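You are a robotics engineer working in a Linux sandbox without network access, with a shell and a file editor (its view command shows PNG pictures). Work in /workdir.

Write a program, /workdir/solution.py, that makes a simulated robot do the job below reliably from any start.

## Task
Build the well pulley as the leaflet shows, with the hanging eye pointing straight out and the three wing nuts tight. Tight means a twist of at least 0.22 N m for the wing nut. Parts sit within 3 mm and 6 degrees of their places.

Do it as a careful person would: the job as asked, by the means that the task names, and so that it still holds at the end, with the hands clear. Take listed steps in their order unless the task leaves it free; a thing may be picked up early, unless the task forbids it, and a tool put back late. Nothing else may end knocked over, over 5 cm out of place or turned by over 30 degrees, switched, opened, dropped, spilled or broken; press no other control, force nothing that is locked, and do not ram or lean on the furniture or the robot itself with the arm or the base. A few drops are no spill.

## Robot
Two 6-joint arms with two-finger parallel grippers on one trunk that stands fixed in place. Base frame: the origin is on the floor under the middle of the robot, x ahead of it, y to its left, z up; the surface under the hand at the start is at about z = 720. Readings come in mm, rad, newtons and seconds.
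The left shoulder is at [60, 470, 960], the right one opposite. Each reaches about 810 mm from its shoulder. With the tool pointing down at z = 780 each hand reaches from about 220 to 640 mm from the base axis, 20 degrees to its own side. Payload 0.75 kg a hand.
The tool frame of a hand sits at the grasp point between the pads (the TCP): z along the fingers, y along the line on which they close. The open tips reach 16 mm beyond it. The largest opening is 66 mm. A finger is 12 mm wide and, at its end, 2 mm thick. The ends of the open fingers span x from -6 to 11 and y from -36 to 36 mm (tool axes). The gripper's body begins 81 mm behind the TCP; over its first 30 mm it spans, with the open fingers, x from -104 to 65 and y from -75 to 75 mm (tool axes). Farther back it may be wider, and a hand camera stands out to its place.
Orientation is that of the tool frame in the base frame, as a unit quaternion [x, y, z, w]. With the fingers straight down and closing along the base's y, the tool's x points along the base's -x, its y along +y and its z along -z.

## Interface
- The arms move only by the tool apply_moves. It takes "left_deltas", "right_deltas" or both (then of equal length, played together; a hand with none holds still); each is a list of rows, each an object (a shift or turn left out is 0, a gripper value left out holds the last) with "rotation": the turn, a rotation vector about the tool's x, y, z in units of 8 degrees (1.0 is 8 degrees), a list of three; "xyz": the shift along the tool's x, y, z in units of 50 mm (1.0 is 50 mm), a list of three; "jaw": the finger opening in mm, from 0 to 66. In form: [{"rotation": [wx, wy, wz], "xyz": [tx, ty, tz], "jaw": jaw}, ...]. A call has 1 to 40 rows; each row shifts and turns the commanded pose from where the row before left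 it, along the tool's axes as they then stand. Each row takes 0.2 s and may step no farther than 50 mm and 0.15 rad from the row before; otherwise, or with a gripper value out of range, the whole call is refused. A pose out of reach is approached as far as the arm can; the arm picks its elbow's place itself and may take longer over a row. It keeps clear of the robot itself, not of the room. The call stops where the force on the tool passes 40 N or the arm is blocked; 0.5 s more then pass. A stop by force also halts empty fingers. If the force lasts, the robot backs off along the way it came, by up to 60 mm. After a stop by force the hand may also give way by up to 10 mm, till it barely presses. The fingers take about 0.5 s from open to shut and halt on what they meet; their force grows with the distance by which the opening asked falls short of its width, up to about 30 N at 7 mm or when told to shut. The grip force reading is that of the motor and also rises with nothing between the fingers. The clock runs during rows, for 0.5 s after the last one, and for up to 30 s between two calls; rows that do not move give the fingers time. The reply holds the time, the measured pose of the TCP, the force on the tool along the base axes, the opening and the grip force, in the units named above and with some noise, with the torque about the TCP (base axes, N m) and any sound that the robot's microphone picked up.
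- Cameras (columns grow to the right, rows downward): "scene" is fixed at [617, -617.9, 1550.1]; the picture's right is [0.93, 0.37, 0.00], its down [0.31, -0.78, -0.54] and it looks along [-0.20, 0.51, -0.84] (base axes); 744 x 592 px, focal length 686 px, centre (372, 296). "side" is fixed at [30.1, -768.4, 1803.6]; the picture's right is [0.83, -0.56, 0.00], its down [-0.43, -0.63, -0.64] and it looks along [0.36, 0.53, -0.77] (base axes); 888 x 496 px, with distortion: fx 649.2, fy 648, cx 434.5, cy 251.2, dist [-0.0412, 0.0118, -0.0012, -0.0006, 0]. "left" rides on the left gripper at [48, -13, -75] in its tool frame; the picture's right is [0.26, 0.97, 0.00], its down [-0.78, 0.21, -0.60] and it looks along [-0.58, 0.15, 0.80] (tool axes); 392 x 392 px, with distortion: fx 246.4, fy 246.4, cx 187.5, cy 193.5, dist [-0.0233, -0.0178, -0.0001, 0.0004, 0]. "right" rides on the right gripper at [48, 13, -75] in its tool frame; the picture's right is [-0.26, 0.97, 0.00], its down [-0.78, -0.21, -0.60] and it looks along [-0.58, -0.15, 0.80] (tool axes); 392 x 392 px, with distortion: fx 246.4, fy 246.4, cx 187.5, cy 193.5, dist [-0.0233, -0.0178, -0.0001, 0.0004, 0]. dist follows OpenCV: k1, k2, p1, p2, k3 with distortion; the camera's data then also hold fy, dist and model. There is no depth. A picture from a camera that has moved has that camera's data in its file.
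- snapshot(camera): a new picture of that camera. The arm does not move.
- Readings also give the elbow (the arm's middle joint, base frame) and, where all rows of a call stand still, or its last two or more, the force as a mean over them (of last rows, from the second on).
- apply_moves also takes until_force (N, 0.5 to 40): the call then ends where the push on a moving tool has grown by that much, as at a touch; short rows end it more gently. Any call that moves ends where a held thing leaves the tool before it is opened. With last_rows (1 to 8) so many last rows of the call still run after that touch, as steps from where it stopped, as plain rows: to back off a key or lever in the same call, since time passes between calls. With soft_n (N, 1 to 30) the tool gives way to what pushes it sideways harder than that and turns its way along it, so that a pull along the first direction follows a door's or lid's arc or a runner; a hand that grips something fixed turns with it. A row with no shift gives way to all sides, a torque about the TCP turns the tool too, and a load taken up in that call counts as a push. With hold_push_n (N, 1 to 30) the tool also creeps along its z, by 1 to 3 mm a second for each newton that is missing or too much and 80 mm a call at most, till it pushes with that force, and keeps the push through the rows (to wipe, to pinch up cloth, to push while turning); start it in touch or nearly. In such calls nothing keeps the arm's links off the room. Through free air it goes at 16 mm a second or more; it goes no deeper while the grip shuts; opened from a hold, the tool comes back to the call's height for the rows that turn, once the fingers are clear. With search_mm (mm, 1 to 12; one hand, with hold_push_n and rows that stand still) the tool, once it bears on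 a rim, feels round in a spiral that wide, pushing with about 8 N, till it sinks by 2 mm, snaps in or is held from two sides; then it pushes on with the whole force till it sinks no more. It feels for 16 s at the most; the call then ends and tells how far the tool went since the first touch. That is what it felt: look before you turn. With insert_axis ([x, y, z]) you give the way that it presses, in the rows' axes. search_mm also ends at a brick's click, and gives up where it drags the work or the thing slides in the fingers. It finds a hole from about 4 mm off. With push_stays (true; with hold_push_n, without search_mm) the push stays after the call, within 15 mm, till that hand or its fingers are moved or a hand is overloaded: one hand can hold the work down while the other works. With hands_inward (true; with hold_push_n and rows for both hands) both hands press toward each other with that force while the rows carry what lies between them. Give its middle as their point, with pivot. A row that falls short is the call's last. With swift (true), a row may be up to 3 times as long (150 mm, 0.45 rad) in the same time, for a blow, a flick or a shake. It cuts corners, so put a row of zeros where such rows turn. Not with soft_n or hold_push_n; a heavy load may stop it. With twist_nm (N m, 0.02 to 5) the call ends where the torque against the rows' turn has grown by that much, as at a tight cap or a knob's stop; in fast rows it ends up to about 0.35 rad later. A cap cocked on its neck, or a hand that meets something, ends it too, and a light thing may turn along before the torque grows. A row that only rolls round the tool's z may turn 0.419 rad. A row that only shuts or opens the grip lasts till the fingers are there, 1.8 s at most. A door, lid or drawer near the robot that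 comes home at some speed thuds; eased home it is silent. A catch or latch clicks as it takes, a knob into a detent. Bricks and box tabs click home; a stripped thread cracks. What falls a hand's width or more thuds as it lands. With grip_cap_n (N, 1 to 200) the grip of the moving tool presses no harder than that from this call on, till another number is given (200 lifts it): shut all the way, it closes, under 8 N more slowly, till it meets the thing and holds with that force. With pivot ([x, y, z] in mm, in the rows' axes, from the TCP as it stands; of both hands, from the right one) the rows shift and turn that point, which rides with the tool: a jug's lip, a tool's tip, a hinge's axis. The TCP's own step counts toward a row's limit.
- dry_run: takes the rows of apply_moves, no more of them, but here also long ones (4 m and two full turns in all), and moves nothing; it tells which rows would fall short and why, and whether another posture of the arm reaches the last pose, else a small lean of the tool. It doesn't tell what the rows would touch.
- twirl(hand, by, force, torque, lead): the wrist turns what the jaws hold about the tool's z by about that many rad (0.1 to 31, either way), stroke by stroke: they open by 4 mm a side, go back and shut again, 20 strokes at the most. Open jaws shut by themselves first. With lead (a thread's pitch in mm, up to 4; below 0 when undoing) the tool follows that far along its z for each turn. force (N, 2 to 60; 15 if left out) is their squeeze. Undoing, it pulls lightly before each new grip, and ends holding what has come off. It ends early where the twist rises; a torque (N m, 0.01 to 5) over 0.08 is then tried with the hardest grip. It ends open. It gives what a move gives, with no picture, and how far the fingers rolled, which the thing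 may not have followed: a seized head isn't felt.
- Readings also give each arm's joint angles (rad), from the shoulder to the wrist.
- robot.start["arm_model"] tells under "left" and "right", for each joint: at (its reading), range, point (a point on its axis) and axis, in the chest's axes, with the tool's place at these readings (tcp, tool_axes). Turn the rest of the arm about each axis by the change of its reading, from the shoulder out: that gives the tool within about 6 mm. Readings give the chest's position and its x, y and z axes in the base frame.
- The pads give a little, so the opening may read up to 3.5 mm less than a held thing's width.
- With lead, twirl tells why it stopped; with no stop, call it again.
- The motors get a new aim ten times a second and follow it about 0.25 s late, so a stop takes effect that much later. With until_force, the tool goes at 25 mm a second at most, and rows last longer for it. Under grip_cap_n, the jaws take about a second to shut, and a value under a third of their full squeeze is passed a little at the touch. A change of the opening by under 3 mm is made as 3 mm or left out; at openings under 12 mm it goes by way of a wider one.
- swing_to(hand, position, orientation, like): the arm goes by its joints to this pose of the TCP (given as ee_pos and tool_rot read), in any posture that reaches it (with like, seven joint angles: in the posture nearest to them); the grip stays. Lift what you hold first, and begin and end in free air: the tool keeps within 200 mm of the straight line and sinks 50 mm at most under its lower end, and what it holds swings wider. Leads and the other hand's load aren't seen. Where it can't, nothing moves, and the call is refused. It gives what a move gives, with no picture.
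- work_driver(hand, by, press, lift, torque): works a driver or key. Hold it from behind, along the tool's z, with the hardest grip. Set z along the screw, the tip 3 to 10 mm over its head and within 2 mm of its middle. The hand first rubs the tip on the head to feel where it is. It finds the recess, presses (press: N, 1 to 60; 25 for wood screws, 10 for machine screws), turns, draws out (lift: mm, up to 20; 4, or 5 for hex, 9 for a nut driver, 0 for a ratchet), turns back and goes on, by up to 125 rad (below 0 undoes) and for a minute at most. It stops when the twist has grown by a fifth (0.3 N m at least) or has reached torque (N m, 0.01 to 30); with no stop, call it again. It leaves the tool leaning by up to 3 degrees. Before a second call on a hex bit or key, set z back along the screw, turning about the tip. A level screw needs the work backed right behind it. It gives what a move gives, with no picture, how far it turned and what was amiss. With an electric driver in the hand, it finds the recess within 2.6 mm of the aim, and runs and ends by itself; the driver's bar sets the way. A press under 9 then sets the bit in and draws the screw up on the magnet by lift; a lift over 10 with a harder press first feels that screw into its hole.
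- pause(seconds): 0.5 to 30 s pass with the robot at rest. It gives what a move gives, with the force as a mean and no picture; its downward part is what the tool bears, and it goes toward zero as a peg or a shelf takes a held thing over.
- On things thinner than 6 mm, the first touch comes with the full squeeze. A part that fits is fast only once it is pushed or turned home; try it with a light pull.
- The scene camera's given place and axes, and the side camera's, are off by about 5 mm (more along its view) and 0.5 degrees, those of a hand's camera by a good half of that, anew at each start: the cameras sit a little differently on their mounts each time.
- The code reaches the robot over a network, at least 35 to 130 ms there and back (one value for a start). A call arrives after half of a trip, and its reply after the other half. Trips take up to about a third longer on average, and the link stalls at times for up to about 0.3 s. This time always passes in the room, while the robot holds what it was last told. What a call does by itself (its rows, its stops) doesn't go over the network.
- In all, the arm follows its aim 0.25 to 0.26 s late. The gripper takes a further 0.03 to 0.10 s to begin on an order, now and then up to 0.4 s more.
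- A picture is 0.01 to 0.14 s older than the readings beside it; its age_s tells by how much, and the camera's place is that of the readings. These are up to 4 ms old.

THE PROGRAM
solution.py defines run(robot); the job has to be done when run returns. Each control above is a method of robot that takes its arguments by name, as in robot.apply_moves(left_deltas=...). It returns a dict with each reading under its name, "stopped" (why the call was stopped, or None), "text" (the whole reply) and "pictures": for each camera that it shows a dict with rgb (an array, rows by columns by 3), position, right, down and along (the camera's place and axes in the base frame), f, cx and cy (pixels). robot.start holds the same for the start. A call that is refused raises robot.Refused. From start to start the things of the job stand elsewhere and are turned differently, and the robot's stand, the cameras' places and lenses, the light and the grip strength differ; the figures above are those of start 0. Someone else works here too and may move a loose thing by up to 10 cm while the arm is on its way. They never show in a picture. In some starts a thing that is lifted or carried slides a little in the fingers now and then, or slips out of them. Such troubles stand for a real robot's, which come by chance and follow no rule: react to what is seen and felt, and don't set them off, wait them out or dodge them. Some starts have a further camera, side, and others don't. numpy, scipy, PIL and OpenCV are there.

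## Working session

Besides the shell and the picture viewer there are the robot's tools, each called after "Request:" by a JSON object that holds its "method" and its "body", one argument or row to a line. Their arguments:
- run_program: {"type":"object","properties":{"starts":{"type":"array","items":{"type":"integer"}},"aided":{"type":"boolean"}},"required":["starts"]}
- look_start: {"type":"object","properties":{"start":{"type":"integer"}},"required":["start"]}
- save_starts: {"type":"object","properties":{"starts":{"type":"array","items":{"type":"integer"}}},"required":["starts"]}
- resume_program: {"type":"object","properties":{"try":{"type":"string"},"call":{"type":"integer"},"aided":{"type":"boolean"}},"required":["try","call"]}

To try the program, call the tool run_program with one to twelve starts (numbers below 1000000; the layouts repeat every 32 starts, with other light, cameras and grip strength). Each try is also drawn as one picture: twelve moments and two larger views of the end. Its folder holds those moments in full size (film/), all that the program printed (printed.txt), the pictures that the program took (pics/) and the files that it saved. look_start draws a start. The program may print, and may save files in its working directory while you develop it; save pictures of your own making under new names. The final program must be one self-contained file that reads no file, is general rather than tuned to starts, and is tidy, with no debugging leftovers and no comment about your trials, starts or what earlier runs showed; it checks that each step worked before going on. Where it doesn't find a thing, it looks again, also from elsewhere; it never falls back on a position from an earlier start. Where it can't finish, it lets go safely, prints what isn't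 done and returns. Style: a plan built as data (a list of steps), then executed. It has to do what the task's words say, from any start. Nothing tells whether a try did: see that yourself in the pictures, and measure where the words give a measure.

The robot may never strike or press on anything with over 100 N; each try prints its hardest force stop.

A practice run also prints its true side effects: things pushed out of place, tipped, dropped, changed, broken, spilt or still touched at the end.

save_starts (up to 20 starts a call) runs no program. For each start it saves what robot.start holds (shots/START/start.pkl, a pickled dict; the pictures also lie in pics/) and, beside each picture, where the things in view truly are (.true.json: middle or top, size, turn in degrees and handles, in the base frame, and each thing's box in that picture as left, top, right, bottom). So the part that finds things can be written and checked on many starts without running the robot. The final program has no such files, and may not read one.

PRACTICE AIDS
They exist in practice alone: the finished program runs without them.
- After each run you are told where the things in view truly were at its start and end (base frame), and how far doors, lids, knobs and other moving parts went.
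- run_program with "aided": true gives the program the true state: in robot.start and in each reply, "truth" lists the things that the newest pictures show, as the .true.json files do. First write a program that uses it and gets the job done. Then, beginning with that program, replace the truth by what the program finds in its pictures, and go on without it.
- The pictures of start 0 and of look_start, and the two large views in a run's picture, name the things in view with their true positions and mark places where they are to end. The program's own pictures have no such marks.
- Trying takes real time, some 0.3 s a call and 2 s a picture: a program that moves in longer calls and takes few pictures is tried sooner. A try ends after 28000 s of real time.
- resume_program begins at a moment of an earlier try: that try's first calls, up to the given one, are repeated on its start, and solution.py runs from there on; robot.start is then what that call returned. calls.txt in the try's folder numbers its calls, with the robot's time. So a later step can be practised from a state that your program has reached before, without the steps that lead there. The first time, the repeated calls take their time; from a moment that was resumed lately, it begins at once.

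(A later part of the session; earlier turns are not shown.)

```bash
cd /workdir; for s in 179 182; do echo == $s; grep -n "Done: run a wing nut down over the sleeve" runs/028_start$s/log.txt; awk '/Done: run a wing nut down over the sleeve/{f=1} f' runs/028_start$s/log.txt | cut -c1-900; done
```

```text
== 179
198:[1096|226] Done: run a wing nut down over the sleeve. t1703 cpu101
[1096|226] Done: run a wing nut down over the sleeve. t1703 cpu101
[1102|228]  measure False [-0.9  0.1  4.2] y-1 t0.4 s0.66 TRUE[ 358 -158  747] y-112 t0
[1102|228] Done: see that the eye still points straight out. t1724 cpu102
[1152|232]   nut [-0.1 -0.3 43.5] y69 t0.1 s0.30 TRUE[394 -65 778] y151 t0  base y-112
[1152|232]   wrench tilt 0 57/0.06/-3/14 57/0.05/0/14 57/0.04/2/14 57/0.06/-0/14 57/0.07/7/14 57/0.08/11/14 57/0.12/12/14 57/0.06/13/14 57/0.05/17/14 57/0.06/20/14 60/0.15/22/14 63/0.27/22/14 67/0.24/22/14 70/0.23/23/14 74/0.25/22/14 77/0.24/23/15 80/0.32/24/15 84/0.31/25/15 87/0.26/25/15 91/0.29/25/15 94/0.34/24/15 98/0.32/25/15 99/0.37/24/15 102/0.39/23/15 104/0.35/24/15 107/0.28/24/15 109/0.39/23/15 111/0.33/23/15 114/0.30/23/15 116/0.32/23/15 116/0.08/1/15
[1153|233]  measure True [ 0.1 -0.  43.6] y84 t0.1 s0.59 TRUE[394 -65 778] y151 t0
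[1199|237]   nut [ 0.   0.  43.7] y44 t0.1 s0.32 TRUE[393 -65 778] y130 t0  base y-113
[1199|237]   wrench tilt 0 -82/-0.04/2/14 -82/0.02/-6/14 -82/-0.08/6/14 -82/-0.03/4/14 -82/-0.09/11/14 -81/-0.09/13/14 -81/-0.12/13/14 -81/-0.10/13/14 -81/-0.08/15/14 -81/-0.06/19/14 -79/0.20/19/14 -76/0.27/21/14 -73/0.36/25/14 -69/0.28/22/14 -67/0.28/26/15 -65/0.23/28/15 -62/0.30/28/15 -61/0.45/26/15 -58/0.45/26/15 -56/0.41/27/15 -54/0.38/26/15 -52/0.44/28/15 -50/0.48/26/15 -47/0.42/25/15 -45/0.52/24/15 -43/0.50/27/15 -41/0.55/28/15 -41/0.15/-0/15
[1200|238]  measure True [-0.1  0.  43.8] y63 t0.1 s0.71 TRUE[393 -65 778] y130 t0
[1200|238] Done: tighten the nut over the wheel. t1845 cpu104
[1257|242]   refit studded strap s0.30
[1257|242]   nut [-0.7 -0.1 43.7] y52 t0.3 s0.67 TRUE[ 359 -136  778] y117 t0  base y-114
[1257|242]   wrench tilt 0 69/-0.01/7/14 69/0.01/-1/14 69/-0.04/4/14 69/-0.04/3/14 69/-0.03/8/14 69/-0.12/10/14 69/-0.08/12/14 70/-0.07/14/14 69/-0.14/14/14 69/-0.14/18/14 72/0.15/24/14 75/0.16/24/14 78/0.22/24/14 82/0.27/25/14 86/0.21/25/14 89/0.25/25/14 93/0.27/25/15 96/0.33/27/15 100/0.29/26/15 103/0.33/26/15 105/0.30/22/15 108/0.26/24/15 110/0.18/27/15 112/0.26/24/15 115/0.30/26/15 117/0.27/23/15 119/0.26/26/15 122/0.25/26/15 125/0.26/22/15 126/0.28/25/15 129/0.35/26/15 131/0.36/25/15 133/0.39/26/15 135/0.36/26/15 138/0.31/23/15 140/0.30/24/15 142/0.36/26/15 145/0.30/24/15 147/0.41/26/15 147/0.12/-0/15
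[1257|242] TROUBLE  the pulley is not where it was seen t1912 cpu106
[1257|242]  recover
[1261|244]   refit studded strap s0.39
[1261|244]  look_over
[1304|253]   nut [-0.8 -0.1 43.8] y44 t0.3 s0.23 TRUE[ 357 -136  778] y108 t0  base y-143
[1304|253]   wrench tilt 0 -30/0.14/7/15 -30/0.10/-1/15 -30/0.09/4/15 -30/0.08/5/15 -30/0.08/7/15 -30/0.16/10/15 -30/0.08/13/15 -30/0.14/17/15 -30/0.09/16/15 -30/0.06/16/15 -28/0.35/18/15 -25/0.51/23/15 -21/0.54/21/15 -19/0.62/25/15 -19/0.19/-3/15
[1305|254]  measure True [-0.1 -0.  46. ] y71 t0.1 s0.61 TRUE[ 357 -136  778] y108 t0
[1319|257]   roll 23 q5 0.12 T-0.03 w23.0 stopped in row 6 (right hand): the torque grew by the amount asked; the commanded pose is now the measured one
[1321|258]   refit studded strap s0.21
[1321|258]   nut [-0.2  0.1 45.7] y45 t0.0 s0.61 TRUE[ 353 -133  778] y79 t0 q5 0.12 T-0.03 w23.0 s base y-145
[1321|258] TROUBLE  the pulley is not where it was seen t2025 cpu117
[1321|258]  recover
[1326|260]   refit studded strap s0.38
[1326|260]  look_over
[1373|269]   refit studded strap s0.32
[1373|269]   nut [-0.3  0.2 45.6] y30 t0.1 s0.16 TRUE[ 353 -132  778] y56 t0  base y-174
[1373|269]   wrench tilt 1 12/0.13/8/15 11/0.11/-4/15 11/0.11/-3/15 11/0.14/1/15 11/0.09/6/15 11/0.07/10/15 11/0.12/13/15 11/0.10/17/15 11/0.11/18/15 11/0.13/18/15 13/0.50/24/15 16/0.44/20/15 19/0.37/22/15 21/0.38/22/15 23/0.42/23/15 25/0.38/23/15 28/0.43/22/15 30/0.38/23/15 33/0.27/20/15 32/0.12/2/15
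[1373|269] TROUBLE  the pulley is not where it was seen t2109 cpu124
[1373|269]  recover
[1377|271]   refit studded strap s0.26
[1377|271]  look_over
[1434|280]   refit studded strap s0.29
[1434|280]   nut [-0.3  0.2 45.6] y23 t0.1 s0.78 TRUE[ 354 -133  778] y10 t0  base y167
[1434|280]   wrench tilt 1 42/0.18/-1/15 42/0.01/-0/15 42/0.01/0/15 42/0.08/4/15 42/0.01/7/15 42/-0.01/11/15 41/0.04/14/15 41/0.06/16/15 41/0.14/16/15 41/0.06/15/15 45/0.21/18/15 48/0.24/17/15 52/0.17/18/15 54/0.29/22/15 58/0.30/23/15 61/0.43/22/15 63/0.38/23/15 65/0.39/23/15 68/0.35/24/16 70/0.43/25/16 72/0.47/25/16 74/0.48/25/16 77/0.48/24/16 79/0.50/23/16 78/0.09/0/15
[1434|280] TROUBLE  the pulley is not where it was seen t2200 cpu132
[1434|280]  recover
[1438|282]   refit studded strap s0.14
[1438|282]  look_over
[1456|289]   lowered left 16.6 F11
[1456|289]   wrench tilt 0 
[1456|289] TROUBLE  the fingers met something on their way to the nut t2257 cpu137
[1456|289]  recover
[1468|293]   lowered left 16.7 F14
[1468|293]   wrench tilt 0 
[1468|293] TROUBLE  the fingers met something on their way to the nut t2278 cpu138
[1468|293]  recover
[1480|297]   lowered left 16.6 F13
[1480|297]   wrench tilt 0 
[1480|297] TROUBLE  the fingers met something on their way to the nut t2298 cpu139
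[1480|297]  recover
[1482|297] Not done: tighten the nut over the eye; tighten the nut over the sleeve; try the nut over the wheel again; try the nut over the eye again; try the nut over the sleeve again; check the pulley. t2306 cpu139
== 182
200:[1233|249] Done: run a wing nut down over the sleeve. t1950 cpu112
[1233|249] Done: run a wing nut down over the sleeve. t1950 cpu112
[1239|251]  measure False [-0.4  0.4  3.9] y-0 t0.4 s0.55 TRUE[ 448 -143  747] y-91 t0
[1239|251] Done: see that the eye still points straight out. t1971 cpu113
[1299|255]   nut [ 0.4 -0.1 43.6] y53 t0.2 s0.65 TRUE[445 -45 778] y-41 t0  base y-94
[1299|255]   wrench tilt 2 47/0.03/1/14 47/0.11/-6/14 47/0.15/1/14 47/0.10/6/14 47/0.12/5/14 47/0.08/13/14 47/0.10/13/14 47/0.06/14/14 47/-0.01/17/14 47/0.00/19/14 50/0.11/25/14 53/0.13/21/14 57/0.14/26/14 60/0.15/27/14 64/0.16/24/14 67/0.17/27/14 71/0.23/26/14 74/0.25/23/14 78/0.30/24/14 81/0.28/24/15 85/0.30/24/15 88/0.23/25/15 92/0.27/25/15 95/0.35/26/15 99/0.21/18/15 103/0.29/26/15 106/0.30/21/15 109/0.26/23/15 113/0.32/23/15 117/0.34/24/15 119/0.37/26/15 121/0.38/25/15 123/0.39/23/15 125/0.39/22/15 127/0.54/25/15 129/0.59/24/15 129/0.14/-1/15
[1300|256]  measure True [ 0.2 -0.1 43.7] y53 t0.0 s0.63 TRUE[445 -45 778] y-41 t0
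[1300|256] Done: tighten the nut over the wheel. t2044 cpu114
[1353|260]   nut [-0.5  0.1 43.7] y83 t0.2 s0.71 TRUE[ 436 -119  778] y-17 t0  base y-100
[1353|260]   wrench tilt 1 24/0.05/-2/14 24/-0.00/-1/14 24/-0.06/3/14 25/-0.01/2/14 25/-0.07/9/14 25/-0.05/14/14 25/-0.08/13/14 25/-0.13/15/14 25/-0.08/16/14 25/-0.06/21/14 27/0.08/23/14 31/0.02/24/14 34/0.09/24/14 37/0.08/22/14 41/0.10/25/14 44/0.11/25/14 47/0.15/25/14 51/0.13/26/14 54/0.23/27/14 58/0.17/26/14 61/0.20/24/14 64/0.25/24/14 68/0.21/23/14 71/0.24/19/14 75/0.19/26/14 78/0.22/26/14 82/0.22/27/15 85/0.30/25/15 88/0.35/24/15 90/0.34/26/15 92/0.45/24/15 94/0.46/24/15 97/0.46/27/15 99/0.49/24/15 99/0.06/3/15
[1354|261]  measure True [-0.3  0.2 43.6] y83 t0.1 s0.72 TRUE[ 436 -119  778] y-17 t0
[1354|261] Done: tighten the nut over the eye. t2107 cpu116
[1418|265]   nut [ 0.9 -0.5 43.2] y-40 t0.5 s0.42 TRUE[455  34 778] y-149 t0  base y-98
[1418|265]   wrench tilt 5 -15/-0.02/4/14 -15/0.00/-5/14 -15/0.01/4/14 -15/0.04/5/14 -15/0.02/4/14 -15/0.03/10/14 -15/0.04/12/14 -15/0.05/15/14 -15/0.11/17/14 -15/0.06/22/14 -18/0.12/22/14 -22/0.16/23/14 -25/0.15/23/14 -29/0.22/24/14 -32/0.17/23/14 -36/0.13/21/14 -40/0.13/21/14 -43/0.12/24/14 -47/0.12/22/14 -51/0.12/27/14 -54/0.16/22/14 -58/0.21/23/14 -61/0.22/22/14 -65/0.15/23/14 -69/0.19/24/14 -72/0.14/22/14 -76/0.20/25/14 -79/0.12/22/14 -83/0.16/22/14 -86/0.20/22/14 -90/0.16/23/14 -93/0.18/25/14 -97/0.24/24/14 -100/0.17/24/14 -103/0.20/20/14 -107/0.19/21/14 -110/0.17/16/14 -114/0.18/14/14 -117/0.17/10/14 -121/0.16/7/14 -124/0.19/5/14 -127/0.18/2/14 -127/0.07/-3/14
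[1419|266]  measure True [ 0.1  0.1 43.2] y-50 t0.1 s0.67 TRUE[455  34 778] y-149 t0
[1445|269]   roll 23 q5 -0.44 T-0.04 w23.0 stopped in row 11 (left hand): the torque grew by the amount asked; the commanded pose is now the measured one
[1447|270]   nut [ 0.4 -0.1 42.8] y-66 t0.1 s0.36 TRUE[455  34 778] y-154 t0 q5 -0.44 T-0.04 w23.0  base y-102
[1492|274]   nut [ 0.3 -0.1 42.7] y-101 t0.1 s0.54 TRUE[453  35 778] y159 t0  base y-107
[1492|274]   wrench tilt 4 44/0.03/2/14 44/0.07/-3/14 44/0.02/1/14 44/0.01/1/14 44/0.04/8/14 44/0.03/10/14 44/0.10/13/14 44/0.11/15/14 44/0.07/17/14 44/0.15/23/14 41/0.22/26/14 37/0.19/26/14 34/0.15/23/14 30/0.17/19/14 27/0.22/25/14 23/0.18/24/14 19/0.21/23/14 16/0.19/26/14 12/0.24/27/14 9/0.25/27/14 5/0.29/27/14 2/0.38/23/14 -1/0.42/25/15 -3/0.42/25/15 -6/0.44/28/15 -8/0.49/28/15 -10/0.51/29/15 -10/0.12/-3/15
[1493|275]  measure True [ 0.  -0.1 43. ] y-100 t0.1 s0.57 TRUE[453  35 778] y159 t0
[1493|275] Done: tighten the nut over the sleeve. t2283 cpu120
[1543|279]   nut [ 0.3  0.  43.7] y17 t0.0 s0.45 TRUE[423 -37 778] y-85 t6  base y-110
[1543|279]   wrench tilt 2 -56/-0.07/-1/14 -56/0.00/-0/14 -55/-0.03/1/14 -55/-0.09/5/14 -55/-0.12/8/14 -55/-0.05/7/14 -55/-0.16/13/14 -55/-0.14/18/14 -55/-0.03/16/14 -55/-0.05/21/14 -52/0.13/20/14 -50/0.11/20/14 -46/0.14/24/14 -43/0.16/24/14 -39/0.19/21/14 -36/0.28/25/14 -33/0.24/28/14 -29/0.30/26/14 -27/0.38/23/15 -24/0.40/23/15 -22/0.46/23/15 -20/0.38/24/15 -17/0.38/24/15 -16/0.46/24/15 -13/0.46/24/15 -11/0.48/24/15 -11/0.11/0/15
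[1544|280]  measure True [ 0.  -0.1 43.7] y26 t0.1 s0.40 TRUE[423 -37 778] y-85 t6
[1544|280] Done: try the nut over the wheel again. t2354 cpu122
[1581|283]   wrench tilt 0 -86/-0.12/-1/14 -87/-0.14/3/14 -87/-0.10/2/14 -87/-0.06/7/14 -87/-0.07/8/14 -87/-0.06/12/14 -86/-0.12/12/14 -87/-0.15/18/14 -86/-0.13/18/14 -86/-0.18/19/14 -83/-0.06/18/14 -80/0.05/19/14 -77/0.12/19/14 -74/0.15/20/14 -70/0.12/20/15 -67/0.19/22/15 -64/0.29/23/15 -61/0.40/24/15 -58/0.34/23/15 -56/-0.02/4/15
[1581|283] TROUBLE  the right hand did not get there: stopped in row 3 (right hand): the force on the tool passed its limit at 40 N (the readings are from after the stop); the commanded pose is now the measured one t2398 cpu123
[1581|283]  recover
[1656|289]   refit studded strap s0.10
[1656|289]   nut [-0.3  0.1 43.5] y0 t0.3 s0.11 TRUE[399 -83 778] y-116 t0  base y-109
[1656|289]   wrench tilt 2 -87/-0.03/8/15 -87/-0.01/1/15 -87/-0.00/4/15 -87/-0.01/4/15 -87/-0.03/10/15 -87/-0.04/10/15 -87/-0.05/14/15 -87/-0.10/16/15 -87/-0.08/18/15 -87/-0.13/17/15 -83/-0.12/16/15 -80/-0.15/17/15 -77/-0.12/21/14 -74/0.02/22/14 -71/0.14/23/14 -68/0.26/23/14 -65/0.22/25/14 -61/0.27/24/15 -58/0.28/24/15 -54/0.28/27/15 -52/0.32/26/15 -49/0.36/22/15 -47/0.29/24/15 -45/0.31/23/15 -43/0.34/26/15 -41/0.34/23/15 -38/0.22/24/14 -36/0.28/25/14 -33/0.30/24/14 -31/0.29/26/15 -29/0.23/23/15 -27/0.24/25/15 -24/0.22/24/15 -22/0.18/22/15 -20/0.21/25/15 -17/0.18/24/15 -15/0.21/24/15 -13/0.26/23/15 -10/0.22/23/14 -8/0.15/23/15 -6/0.25/23/15 -4/0.20/22/15 -2/0.28/24/15 0/0.25/22/15 3/0.29/23/15 5/0.15/23/15 7/0.21/24/15 10/0.11/22/14 12/0.17/23/14 14/0.08/23/14 17/0.08/25/14 17/0.14/-2/14
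[1656|289] TROUBLE  the pulley is not where it was seen t2498 cpu128
[1656|289]  recover
[1660|291]   refit studded strap s0.12
[1660|291]  look_over
[1682|298]   lowered left 17.2 F12
[1682|298]   wrench tilt 0 
[1682|298] TROUBLE  the fingers met something on their way to the nut t2565 cpu133
[1682|298]  recover
[1698|302]   lowered left 17.4 F6
[1698|302]   wrench tilt 0 
[1698|302] TROUBLE  the fingers met something on their way to the nut t2594 cpu134
[1698|302]  recover
[1712|306]   lowered left 17.3 F10
[1712|306]   wrench tilt 0 
[1712|306] TROUBLE  the fingers met something on their way to the nut t2618 cpu135
[1712|306]  recover
[1725|310]   lowered left 17.3 F11
[1725|310]   wrench tilt 0 
[1725|310] TROUBLE  the fingers met something on their way to the nut t2640 cpu136
[1725|310]  recover
[1738|314]   lowered left 17.1 F15
[1738|314]   wrench tilt 0 
[1738|314] TROUBLE  the fingers met something on their way to the nut t2663 cpu137
[1738|314]  recover
[1740|314] Not done: try the nut over the eye again; try the nut over the sleeve again; check the pulley. t2673 cpu137
```

```bash
cd /workdir; cat src/p4_motion.py; cat src/p2_arm.py
```

```text
# -------------------------------------------------------------------------------------------------------- motion

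class Trouble(Exception):
    """A step went wrong; the message says what was seen or felt."""


class Hand(Arm):
    """An arm with its command. Friction leaves each joint short of its aim, so the aim is made to lead it."""

    FRICTION = vec(0.14, 1.1, 0.45, 0.2, 0.2, 0.2) * DEG
    SCATTER = vec(0.03, 0.12, 0.08, 0.08, 0.06, 0.1) * DEG
    STIFFNESS = vec(170, 480, 420, 70, 100, 11.5)     # N m for each rad that a joint is short of its aim
    LEAST_STEP = vec(0.012, 0.05, 0.05, 0.04, 0.035, 0.1) * DEG

    def __init__(self, start, name):
        super().__init__(start, name)
        self.q = self.inverse(self.read(start))
        self.aim = self.q.copy()
        self.way = np.zeros(6)                              # the direction in which each joint was last sent
        self.drag = np.c_[np.zeros(6), self.FRICTION]       # for each joint: the lead's middle and its half width
        self.drag_cov = np.array([np.diag([(0.3 * DEG + 0.2 * f) ** 2, (0.2 * f) ** 2]) for f in self.FRICTION])
        self.width = self.gripped = start[f"{name}_grip_width"]
        self.sent, self.travel = np.zeros(6, bool), 0.0     # the joints that the last move sent, and its length
        self.grip_force = start[f"{name}_finger_force"]
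        self.force = vec(*start[f"{name}_ft_force"])
        self.torque = vec(*start[f"{name}_wrist_torque"])

    @property
    def tool(self):
        return self.true(self.q)

    def lead(self, q, way):
        return self.drag[:, 0] + self.drag[:, 1] * way + vec(0, -0.8 * DEG * self.load(q)[0], 0, 0, 0, 0)

    def learn(self, sent, travel):
        """Learns the leads from where the joints that were sent have come to rest in free air."""
        misses = self.aim - self.q - self.lead(self.q, self.way)
        for j in np.flatnonzero(sent):
            cov, row = self.drag_cov[j], vec(1, self.way[j])
            cov[0, 0] += self.SCATTER[j] ** 2 * (0.7 + travel / 20)
            gain = cov @ row / (row @ cov @ row + self.SCATTER[j] ** 2)
            self.drag[j] += gain * np.clip(misses[j], -1.5 * DEG, 1.5 * DEG)
            cov -= np.outer(gain, row @ cov)
        self.drag[:, 1] = np.clip(self.drag[:, 1], 0.4 * self.FRICTION, 2 * self.FRICTION)

    def aims_for(self, path):
        """The aims that make the joints follow a path, and which joints it moves."""
        aims, aim, here, sent = [], self.aim, self.q.copy(), np.zeros(6, bool)
        for q in path:
            moves = np.abs(q - here) > self.LEAST_STEP
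            self.way[moves] = np.sign(q - here)[moves]
            here[moves] = q[moves]
            aim = np.where(moves, np.clip(q + self.lead(q, self.way), self.LOW - 0.04, self.HIGH + 0.025), aim)
            aims.append(aim)
            sent |= moves
        return aims, sent

    def rows_for(self, aims):
        """The rows that take the command through these aims; a step that is too long for a row is halved."""
        rows, aims = [], list(aims)
        while aims:
            change, step = np.abs(aims[0] - self.aim), self.forward(self.aim).inv() @ self.forward(aims[0])
            if change.max() > 0.41 or norm(step.p) > 46 or (change[:5].max() > 1e-9 and norm(rotvec(step.R)) > 0.145):
                aims.insert(0, (self.aim + aims[0]) / 2)
            else:
                rows.append({"xyz": (step.p / 50).round(6).tolist(), "rotation": (rotvec(step.R) / (8 * DEG)).round(6).tolist()})
                self.aim = aims.pop(0)
        return rows

    def strained(self, goal, point, harder):
        """The aim that adds a step toward a pose to what the arm strives for, and bears down on a point so many N harder."""
        tool, points, axes = self.chain(self.q)
        levers = np.c_[cross(axes, tool.out(point) - points) / 1000, axes]
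        step = self.solve(goal) - self.solve(self.tool)
        before, self.way = self.way, np.where(np.abs(step) > self.LEAST_STEP, np.sign(step), self.way)
        turning_back = self.drag[:, 1] * (self.way - before)
        harder += np.linalg.solve(levers, self.STIFFNESS * turning_back)[2]
        return np.clip(self.aim + step + turning_back - harder * levers[:, 2] / self.STIFFNESS, self.LOW - 0.04, self.HIGH + 0.025)

    def restart(self):
        """After a call that ended early, the command lies where the tool is."""
        self.aim, self.way = self.q.copy(), np.zeros(6)
        self.unsettle()

    def unsettle(self):
        """Has the leads learnt anew, as when the load has changed."""
        self.drag_cov[:, 0, 0] += (0.5 * self.FRICTION) ** 2

    def correction(self, goal, point, slack):
        """Joints that bring a point of the tool to its place at goal, sparing the stiff joints where they can.

        Slack is the error that matters little: sideways, in height and in angle. The place goes before the angle.
        """
        tool, twists = self.true(self.q, twists=True)
        jacobian = twists[:, :6].copy()
        jacobian[:3] -= skew(tool.R @ point) @ jacobian[3:]
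        weights = 1 / np.repeat(slack, (2, 1, 3))
        turn = rotvec(goal.R @ tool.R.T)
        error = np.r_[goal.out(point) - tool.out(point), unit(turn) * min(norm(turn), 4 * DEG)] * weights
        jacobian *= weights[:, None]
        used = np.ones(6, bool)
        for _ in range(6):
            step = np.zeros(6)
            a = jacobian[:, used]
            step[used] = np.linalg.solve(a.T @ a + np.diag((6 * self.FRICTION[used] / DEG) ** 2), a.T @ error)
            least = self.LEAST_STEP * np.where(step * self.way < 0, vec(1.5, 3, 3, 1.5, 1.5, 2), 1.01)
            barred = np.where(step > 0, self.q + step > self.HIGH, self.q + step < self.LOW)
            short = np.where(used, np.abs(step) / least * ~barred, np.inf)
            if short.min() >= 1:
                break
            used[short.argmin()] = False
        return self.q + step * used


class Rig:
    """The robot with its two hands and what is known of the room."""

    def __init__(self, robot, kinds):
        self.robot = robot
        self.hands = {name: Hand(robot.start, name) for name in ("left", "right")}
        self.left, self.right = self.hands.values()
        self.tracker = Tracker(self.hands, kinds)
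        self.reply = robot.start

    def joints(self):
        return {name: hand.q for name, hand in self.hands.items()}

    def where(self, thing):
        return self.tracker.pose_of(thing, self.joints())

    def _note_joints(self, hand, q):
        before, after = hand.forward(hand.q), hand.forward(q)
        hand.q = q
        travel = norm(after.p - before.p) + 100 * norm(rotvec(after.R @ before.R.T))
        self.tracker.arm_moved(hand.name, travel)
        return travel

    def note(self, reply):
        self.reply = reply
        for name, hand in self.hands.items():
            hand.width, hand.grip_force = reply[f"{name}_grip_width"], reply[f"{name}_finger_force"]
            hand.force, hand.torque = vec(*reply[f"{name}_ft_force"]), vec(*reply[f"{name}_wrist_torque"])
            hand.travel = self._note_joints(hand, hand.inverse(hand.read(reply)))

    def send(self, hand, rows, **options):
        for first in range(0, len(rows), 40):
            try:
                self.note(self.robot.apply_moves(**{f"{hand.name}_deltas": rows[first:first + 40]}, **options))
                why = self.reply["stopped"] or next((why for key, why in self.reply.items() if "out of reach" in key), None)
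            except self.robot.Refused as refusal:
                why = refusal
            if why:
                hand.restart()
                # A stop sets the command to the measured pose; else a swing to that pose does.
                if why is not self.reply["stopped"]:
                    with suppress(self.robot.Refused):
                        self.robot.swing_to(hand=hand.name, position=self.reply[f"{hand.name}_ee_pos"],
                                            orientation=self.reply[f"{hand.name}_tool_rot"])
                raise Trouble(f"the {hand.name} hand did not get there: {why}")

    def follow(self, hand, path, jaw=None, rest=1, free=True):
        """Takes the joints along a path, a row for each of its points. In free air the leads are learnt."""
        aims, hand.sent = hand.aims_for(path)
        rows = hand.rows_for(aims) + [{} for _ in range(rest)]
        if jaw is not None:
            rows[0]["jaw"] = float(jaw)
        self.send(hand, rows)
        if free:
            hand.learn(hand.sent, hand.travel)

    def straight(self, hand, goal, pace=20.0, **options):
        """Takes the tool in a straight line to a true pose, at about pace mm a row."""
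        start = hand.tool
        length = norm(goal.p - start.p) + 200 * norm(rotvec(goal.R @ start.R.T))
        self.follow(hand, [hand.solve(start.toward(goal, share)) for share in eased(length / pace)], **options)

    def settle(self, hand, goal, point=Z * 14, within=(0.4, 1.0), tries=8, free=True):
        """Corrects the tool till a point of it is within so many mm of its place, sideways and in height."""
        for attempt in range(tries + 1):
            miss = hand.tool.out(point) - goal.out(point)
            turned = norm(rotvec(goal.R @ hand.tool.R.T))
            if norm(miss[:2]) < within[0] and abs(miss[2]) < within[1] and turned < 2 * DEG:
                return True
            if attempt < tries:
                self.follow(hand, [hand.correction(goal, point, (within[0] / 2, within[1], 0.8 * DEG))], free=free)
        return False

    def relax(self, hand, back=0.7):
        """Takes the push out of an arm where it stands, and pulls back by a share of what its friction holds."""
        hand.way *= -back
        self.send(hand, hand.rows_for([hand.q + hand.lead(hand.q, hand.way)]))

    def set_jaw(self, hand, width, **options):
        self.send(hand, [{"jaw": float(width)}, {}], **options)

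    def view(self, hand):
        picture = self.robot.snapshot(camera=hand.name)["pictures"][hand.name]
        self._note_joints(hand, hand.inverse(camera_pose(picture) @ hand.mount.inv()))
        view = View(hand.name, picture, self.joints(), {name: each.width for name, each in self.hands.items()})
        self.tracker.mask_fingers(view)
        return view

    def look(self, hand, things=None):
        view = self.view(hand)
        self.tracker.update([view], things)
        return view


def eased(steps):
    """Shares of a way, from the first step to 1, with shorter steps at both ends."""
    if steps < 2.5:
        return np.linspace(0, 1, int(steps) + 2)[1:]
    t = np.linspace(0, 1, int(steps * 1.3) + 3)[1:]
    return 0.4 * t + 0.6 * t * t * (3 - 2 * t)


# ------------------------------------------------------------------------------------------------------ the arms

DOWN = np.diag([-1.0, 1.0, -1.0])


def hand_axes(yaw, tilt=0.0, lean=0.0):
    """Fingers down with the camera looking along yaw; tilt lifts the tips that way, lean lifts them to the left."""
    return rot(Z * yaw) @ rot(-Y * tilt) @ rot(X * lean) @ DOWN


def finger_solids(side):
    """One finger of the shut gripper in tool axes."""
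    blade = [(-1.5, 0, 16), (8, 0, 16), (-1.5, 2, 16), (8, 2, 16), (-17, 0, -52), (22, 0, -52),
             (-17, 22, -52), (22, 22, -52)]
    root = box((42, 34, 38), (3, 17, -62))
    return [np.array(blade, float) * (1, side, 1), root * (1, side, 1)]


FINGERS = {side: Shape(finger_solids(side)) for side in (-1, 1)}
BODY = Shape([box((56, 150, 32), (0, 0, -96)), box((50, 70, 45), (40, 0, -103)), box((90, 56, 55), (-60, 0, -122)),
              rod((0, 0, -110), (0, 0, -235), 42)], step=8)


class Arm:
    """The geometry of one arm. Joints: waist, shoulder, elbow, forearm roll, wrist pitch, wrist roll."""

    LOW = vec(-2.6, -0.9, 0.26, -2.9, 0.25, -2.98)
    HIGH = vec(2.6, 1.39, 2.7, 2.9, 2.12, 2.98)
    # How far each error of the arm is expected to lie from zero.
    SPREAD = np.r_[vec(1.5, 0.6, 0.7, 3.8, 1.8, 3.0) * DEG,      # joint offsets
                   vec(0.3, 0.3, 0.3) * DEG,                      # sag of shoulder, elbow and wrist
                   5.0, 2.0, 1.0, vec(0.15, 0.15) * DEG,          # place and lean of the base
                   1.0, 1.0,                                      # lengths of the links
                   vec(0.4, 0.4, 0.4), vec(0.1, 0.1, 0.1) * DEG,  # what is left, which changes as the arm moves
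                   vec(2, 2, 2), vec(0.3, 0.3, 0.3) * DEG]        # the camera on its mount
    REST, MOUNT = slice(16, 22), slice(22, 28)

    def __init__(self, start, name):
        model = start["arm_model"][name]
        points = np.array(model["point"])
        self.name = name
        self.shoulder = vec(*start["chest position"]) + points[1] @ np.array(start["chest axes"])
        self.upper, self.fore = norm(points[3] - points[1]), norm(points[5] - points[3])
        self.palm = norm(model["tcp"] - points[5])
        self.mount = self.read(start).inv() @ camera_pose(start["pictures"][name])
        self.errors = np.zeros(len(self.SPREAD))

    def read(self, reply):
        return Pose(vec(*reply[f"{self.name}_ee_pos"]), quaternion_matrix(reply[f"{self.name}_tool_rot"]))

    def chain(self, q):
        """The tool's pose, and a point on and the direction of each joint's axis."""
        waist = rot(Z * q[0])
        upper, fore = waist @ rot(Y * q[1]), waist @ rot(Y * (q[1] + q[2]))
        pitched = fore @ rot(Z * q[3]) @ rot(Y * q[4])
        elbow = self.shoulder + self.upper * upper[:, 2]
        wrist = elbow + self.fore * fore[:, 2]
        tool = Pose(wrist + self.palm * pitched[:, 2], pitched @ rot(Z * q[5]))
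        return (tool, np.array([self.shoulder, self.shoulder, elbow, wrist, wrist, wrist]),
                np.array([Z, waist[:, 1], waist[:, 1], fore[:, 2], pitched[:, 1], pitched[:, 2]]))

    def forward(self, q):
        return self.chain(q)[0]

    def inverse(self, tool):
        """The joints that the readings would show at this pose; out of reach, the elbow comes out straight."""
        x, y, z = np.moveaxis(tool.p - self.palm * tool.axis - self.shoulder, -1, 0)
        cosine = (x * x + y * y + z * z - self.upper ** 2 - self.fore ** 2) / (2 * self.upper * self.fore)
        waist, elbow = np.arctan2(y, x), np.arccos(np.clip(cosine, -1, 1))
        shoulder = (np.arctan2(np.hypot(x, y), z)
                    - np.arctan2(self.fore * np.sin(elbow), self.upper + self.fore * np.cos(elbow)))
        side = np.stack([-np.sin(waist), np.cos(waist), 0 * x], -1)
        fore = np.sin(shoulder + elbow)[..., None] * cross(side, Z) + np.cos(shoulder + elbow)[..., None] * Z
        W = np.stack([cross(side, fore), side, fore], -2) @ tool.R
        return np.stack([waist, shoulder, elbow, np.arctan2(W[..., 1, 2], W[..., 0, 2]),
                         np.arccos(np.clip(W[..., 2, 2], -1, 1)), np.arctan2(W[..., 2, 1], -W[..., 2, 0])], -1)

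    @staticmethod
    def load(q):
        """Gravity's torque on shoulder, elbow and wrist, as shares of the greatest."""
        wrist = np.sin(q[1] + q[2]) * np.cos(q[4]) + np.cos(q[1] + q[2]) * np.sin(q[4]) * np.cos(q[3])
        elbow = 0.8 * np.sin(q[1] + q[2]) + 0.2 * wrist
        return vec(0.6 * np.sin(q[1]) + 0.4 * elbow, elbow, wrist)

    def offsets(self, q):
        offsets = self.errors[:6].copy()
        offsets[[1, 2, 4]] += self.errors[6:9] * self.load(q)
        return offsets

    def true(self, q, twists=False):
        """Where the tool truly is at these readings; with twists, also how that changes with each error."""
        tool, points, axes = self.chain(q + self.offsets(q))
        joints = np.vstack([cross(axes, tool.p - points).T, axes.T])
        small = np.zeros((6, 13))
        small[:3, :3] = np.eye(3)
        small[:, 3:5] = np.vstack([-skew(tool.p - self.shoulder), np.eye(3)])[:, :2]
        small[:3, 5], small[:3, 6] = unit(points[2] - points[1]), axes[3]
        small[:, 7:] = np.eye(6)
        tool = tool.nudged(small @ self.errors[9:22])
        return (tool, np.hstack([joints, joints[:, [1, 2, 4]] * self.load(q), small])) if twists else tool

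    def true_mount(self):
        return self.mount.nudged(self.errors[self.MOUNT])

    def solve(self, tool):
        """The readings at which the tool truly has this pose."""
        aim = tool
        for _ in range(3):
            q = self.inverse(aim)
            q = q - self.offsets(q)
            aim = tool @ self.true(q).inv() @ aim if q[2] > 0.1 else aim
        return q

    def reaches(self, q):
        return bool(np.all(q >= self.LOW) and np.all(q <= self.HIGH))

    def strain(self, tools):
        """How awkward each pose of a stack is for the arm; infinite where it has no room left to correct itself."""
        q = self.inverse(tools) - self.errors[:6]
        spare = np.minimum((q - self.LOW) / vec(0.05, 0.05, 0.13, 0.3, 0.07, 0.12),
                           (self.HIGH - q) / vec(0.05, 0.03, 0.1, 0.3, 0.1, 0.12)).min(-1)
        over = np.maximum(0, np.stack([1.5 * (0.7 - q[..., 2]), 2.5 * (0.55 - q[..., 4]), 2 * (q[..., 4] - 1.8),
                                       0.6 * (np.abs(q[..., 3]) - 1.3), 0.3 * (np.abs(q[..., 5]) - 1.6), 12 * (1 - spare)]))
        tilts = np.arccos(np.clip(-tools.axis[..., 2], -1, 1))
        return np.where(spare > 0.25, (tilts / (45 * DEG)) ** 2 + over.sum(0), np.inf)
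```

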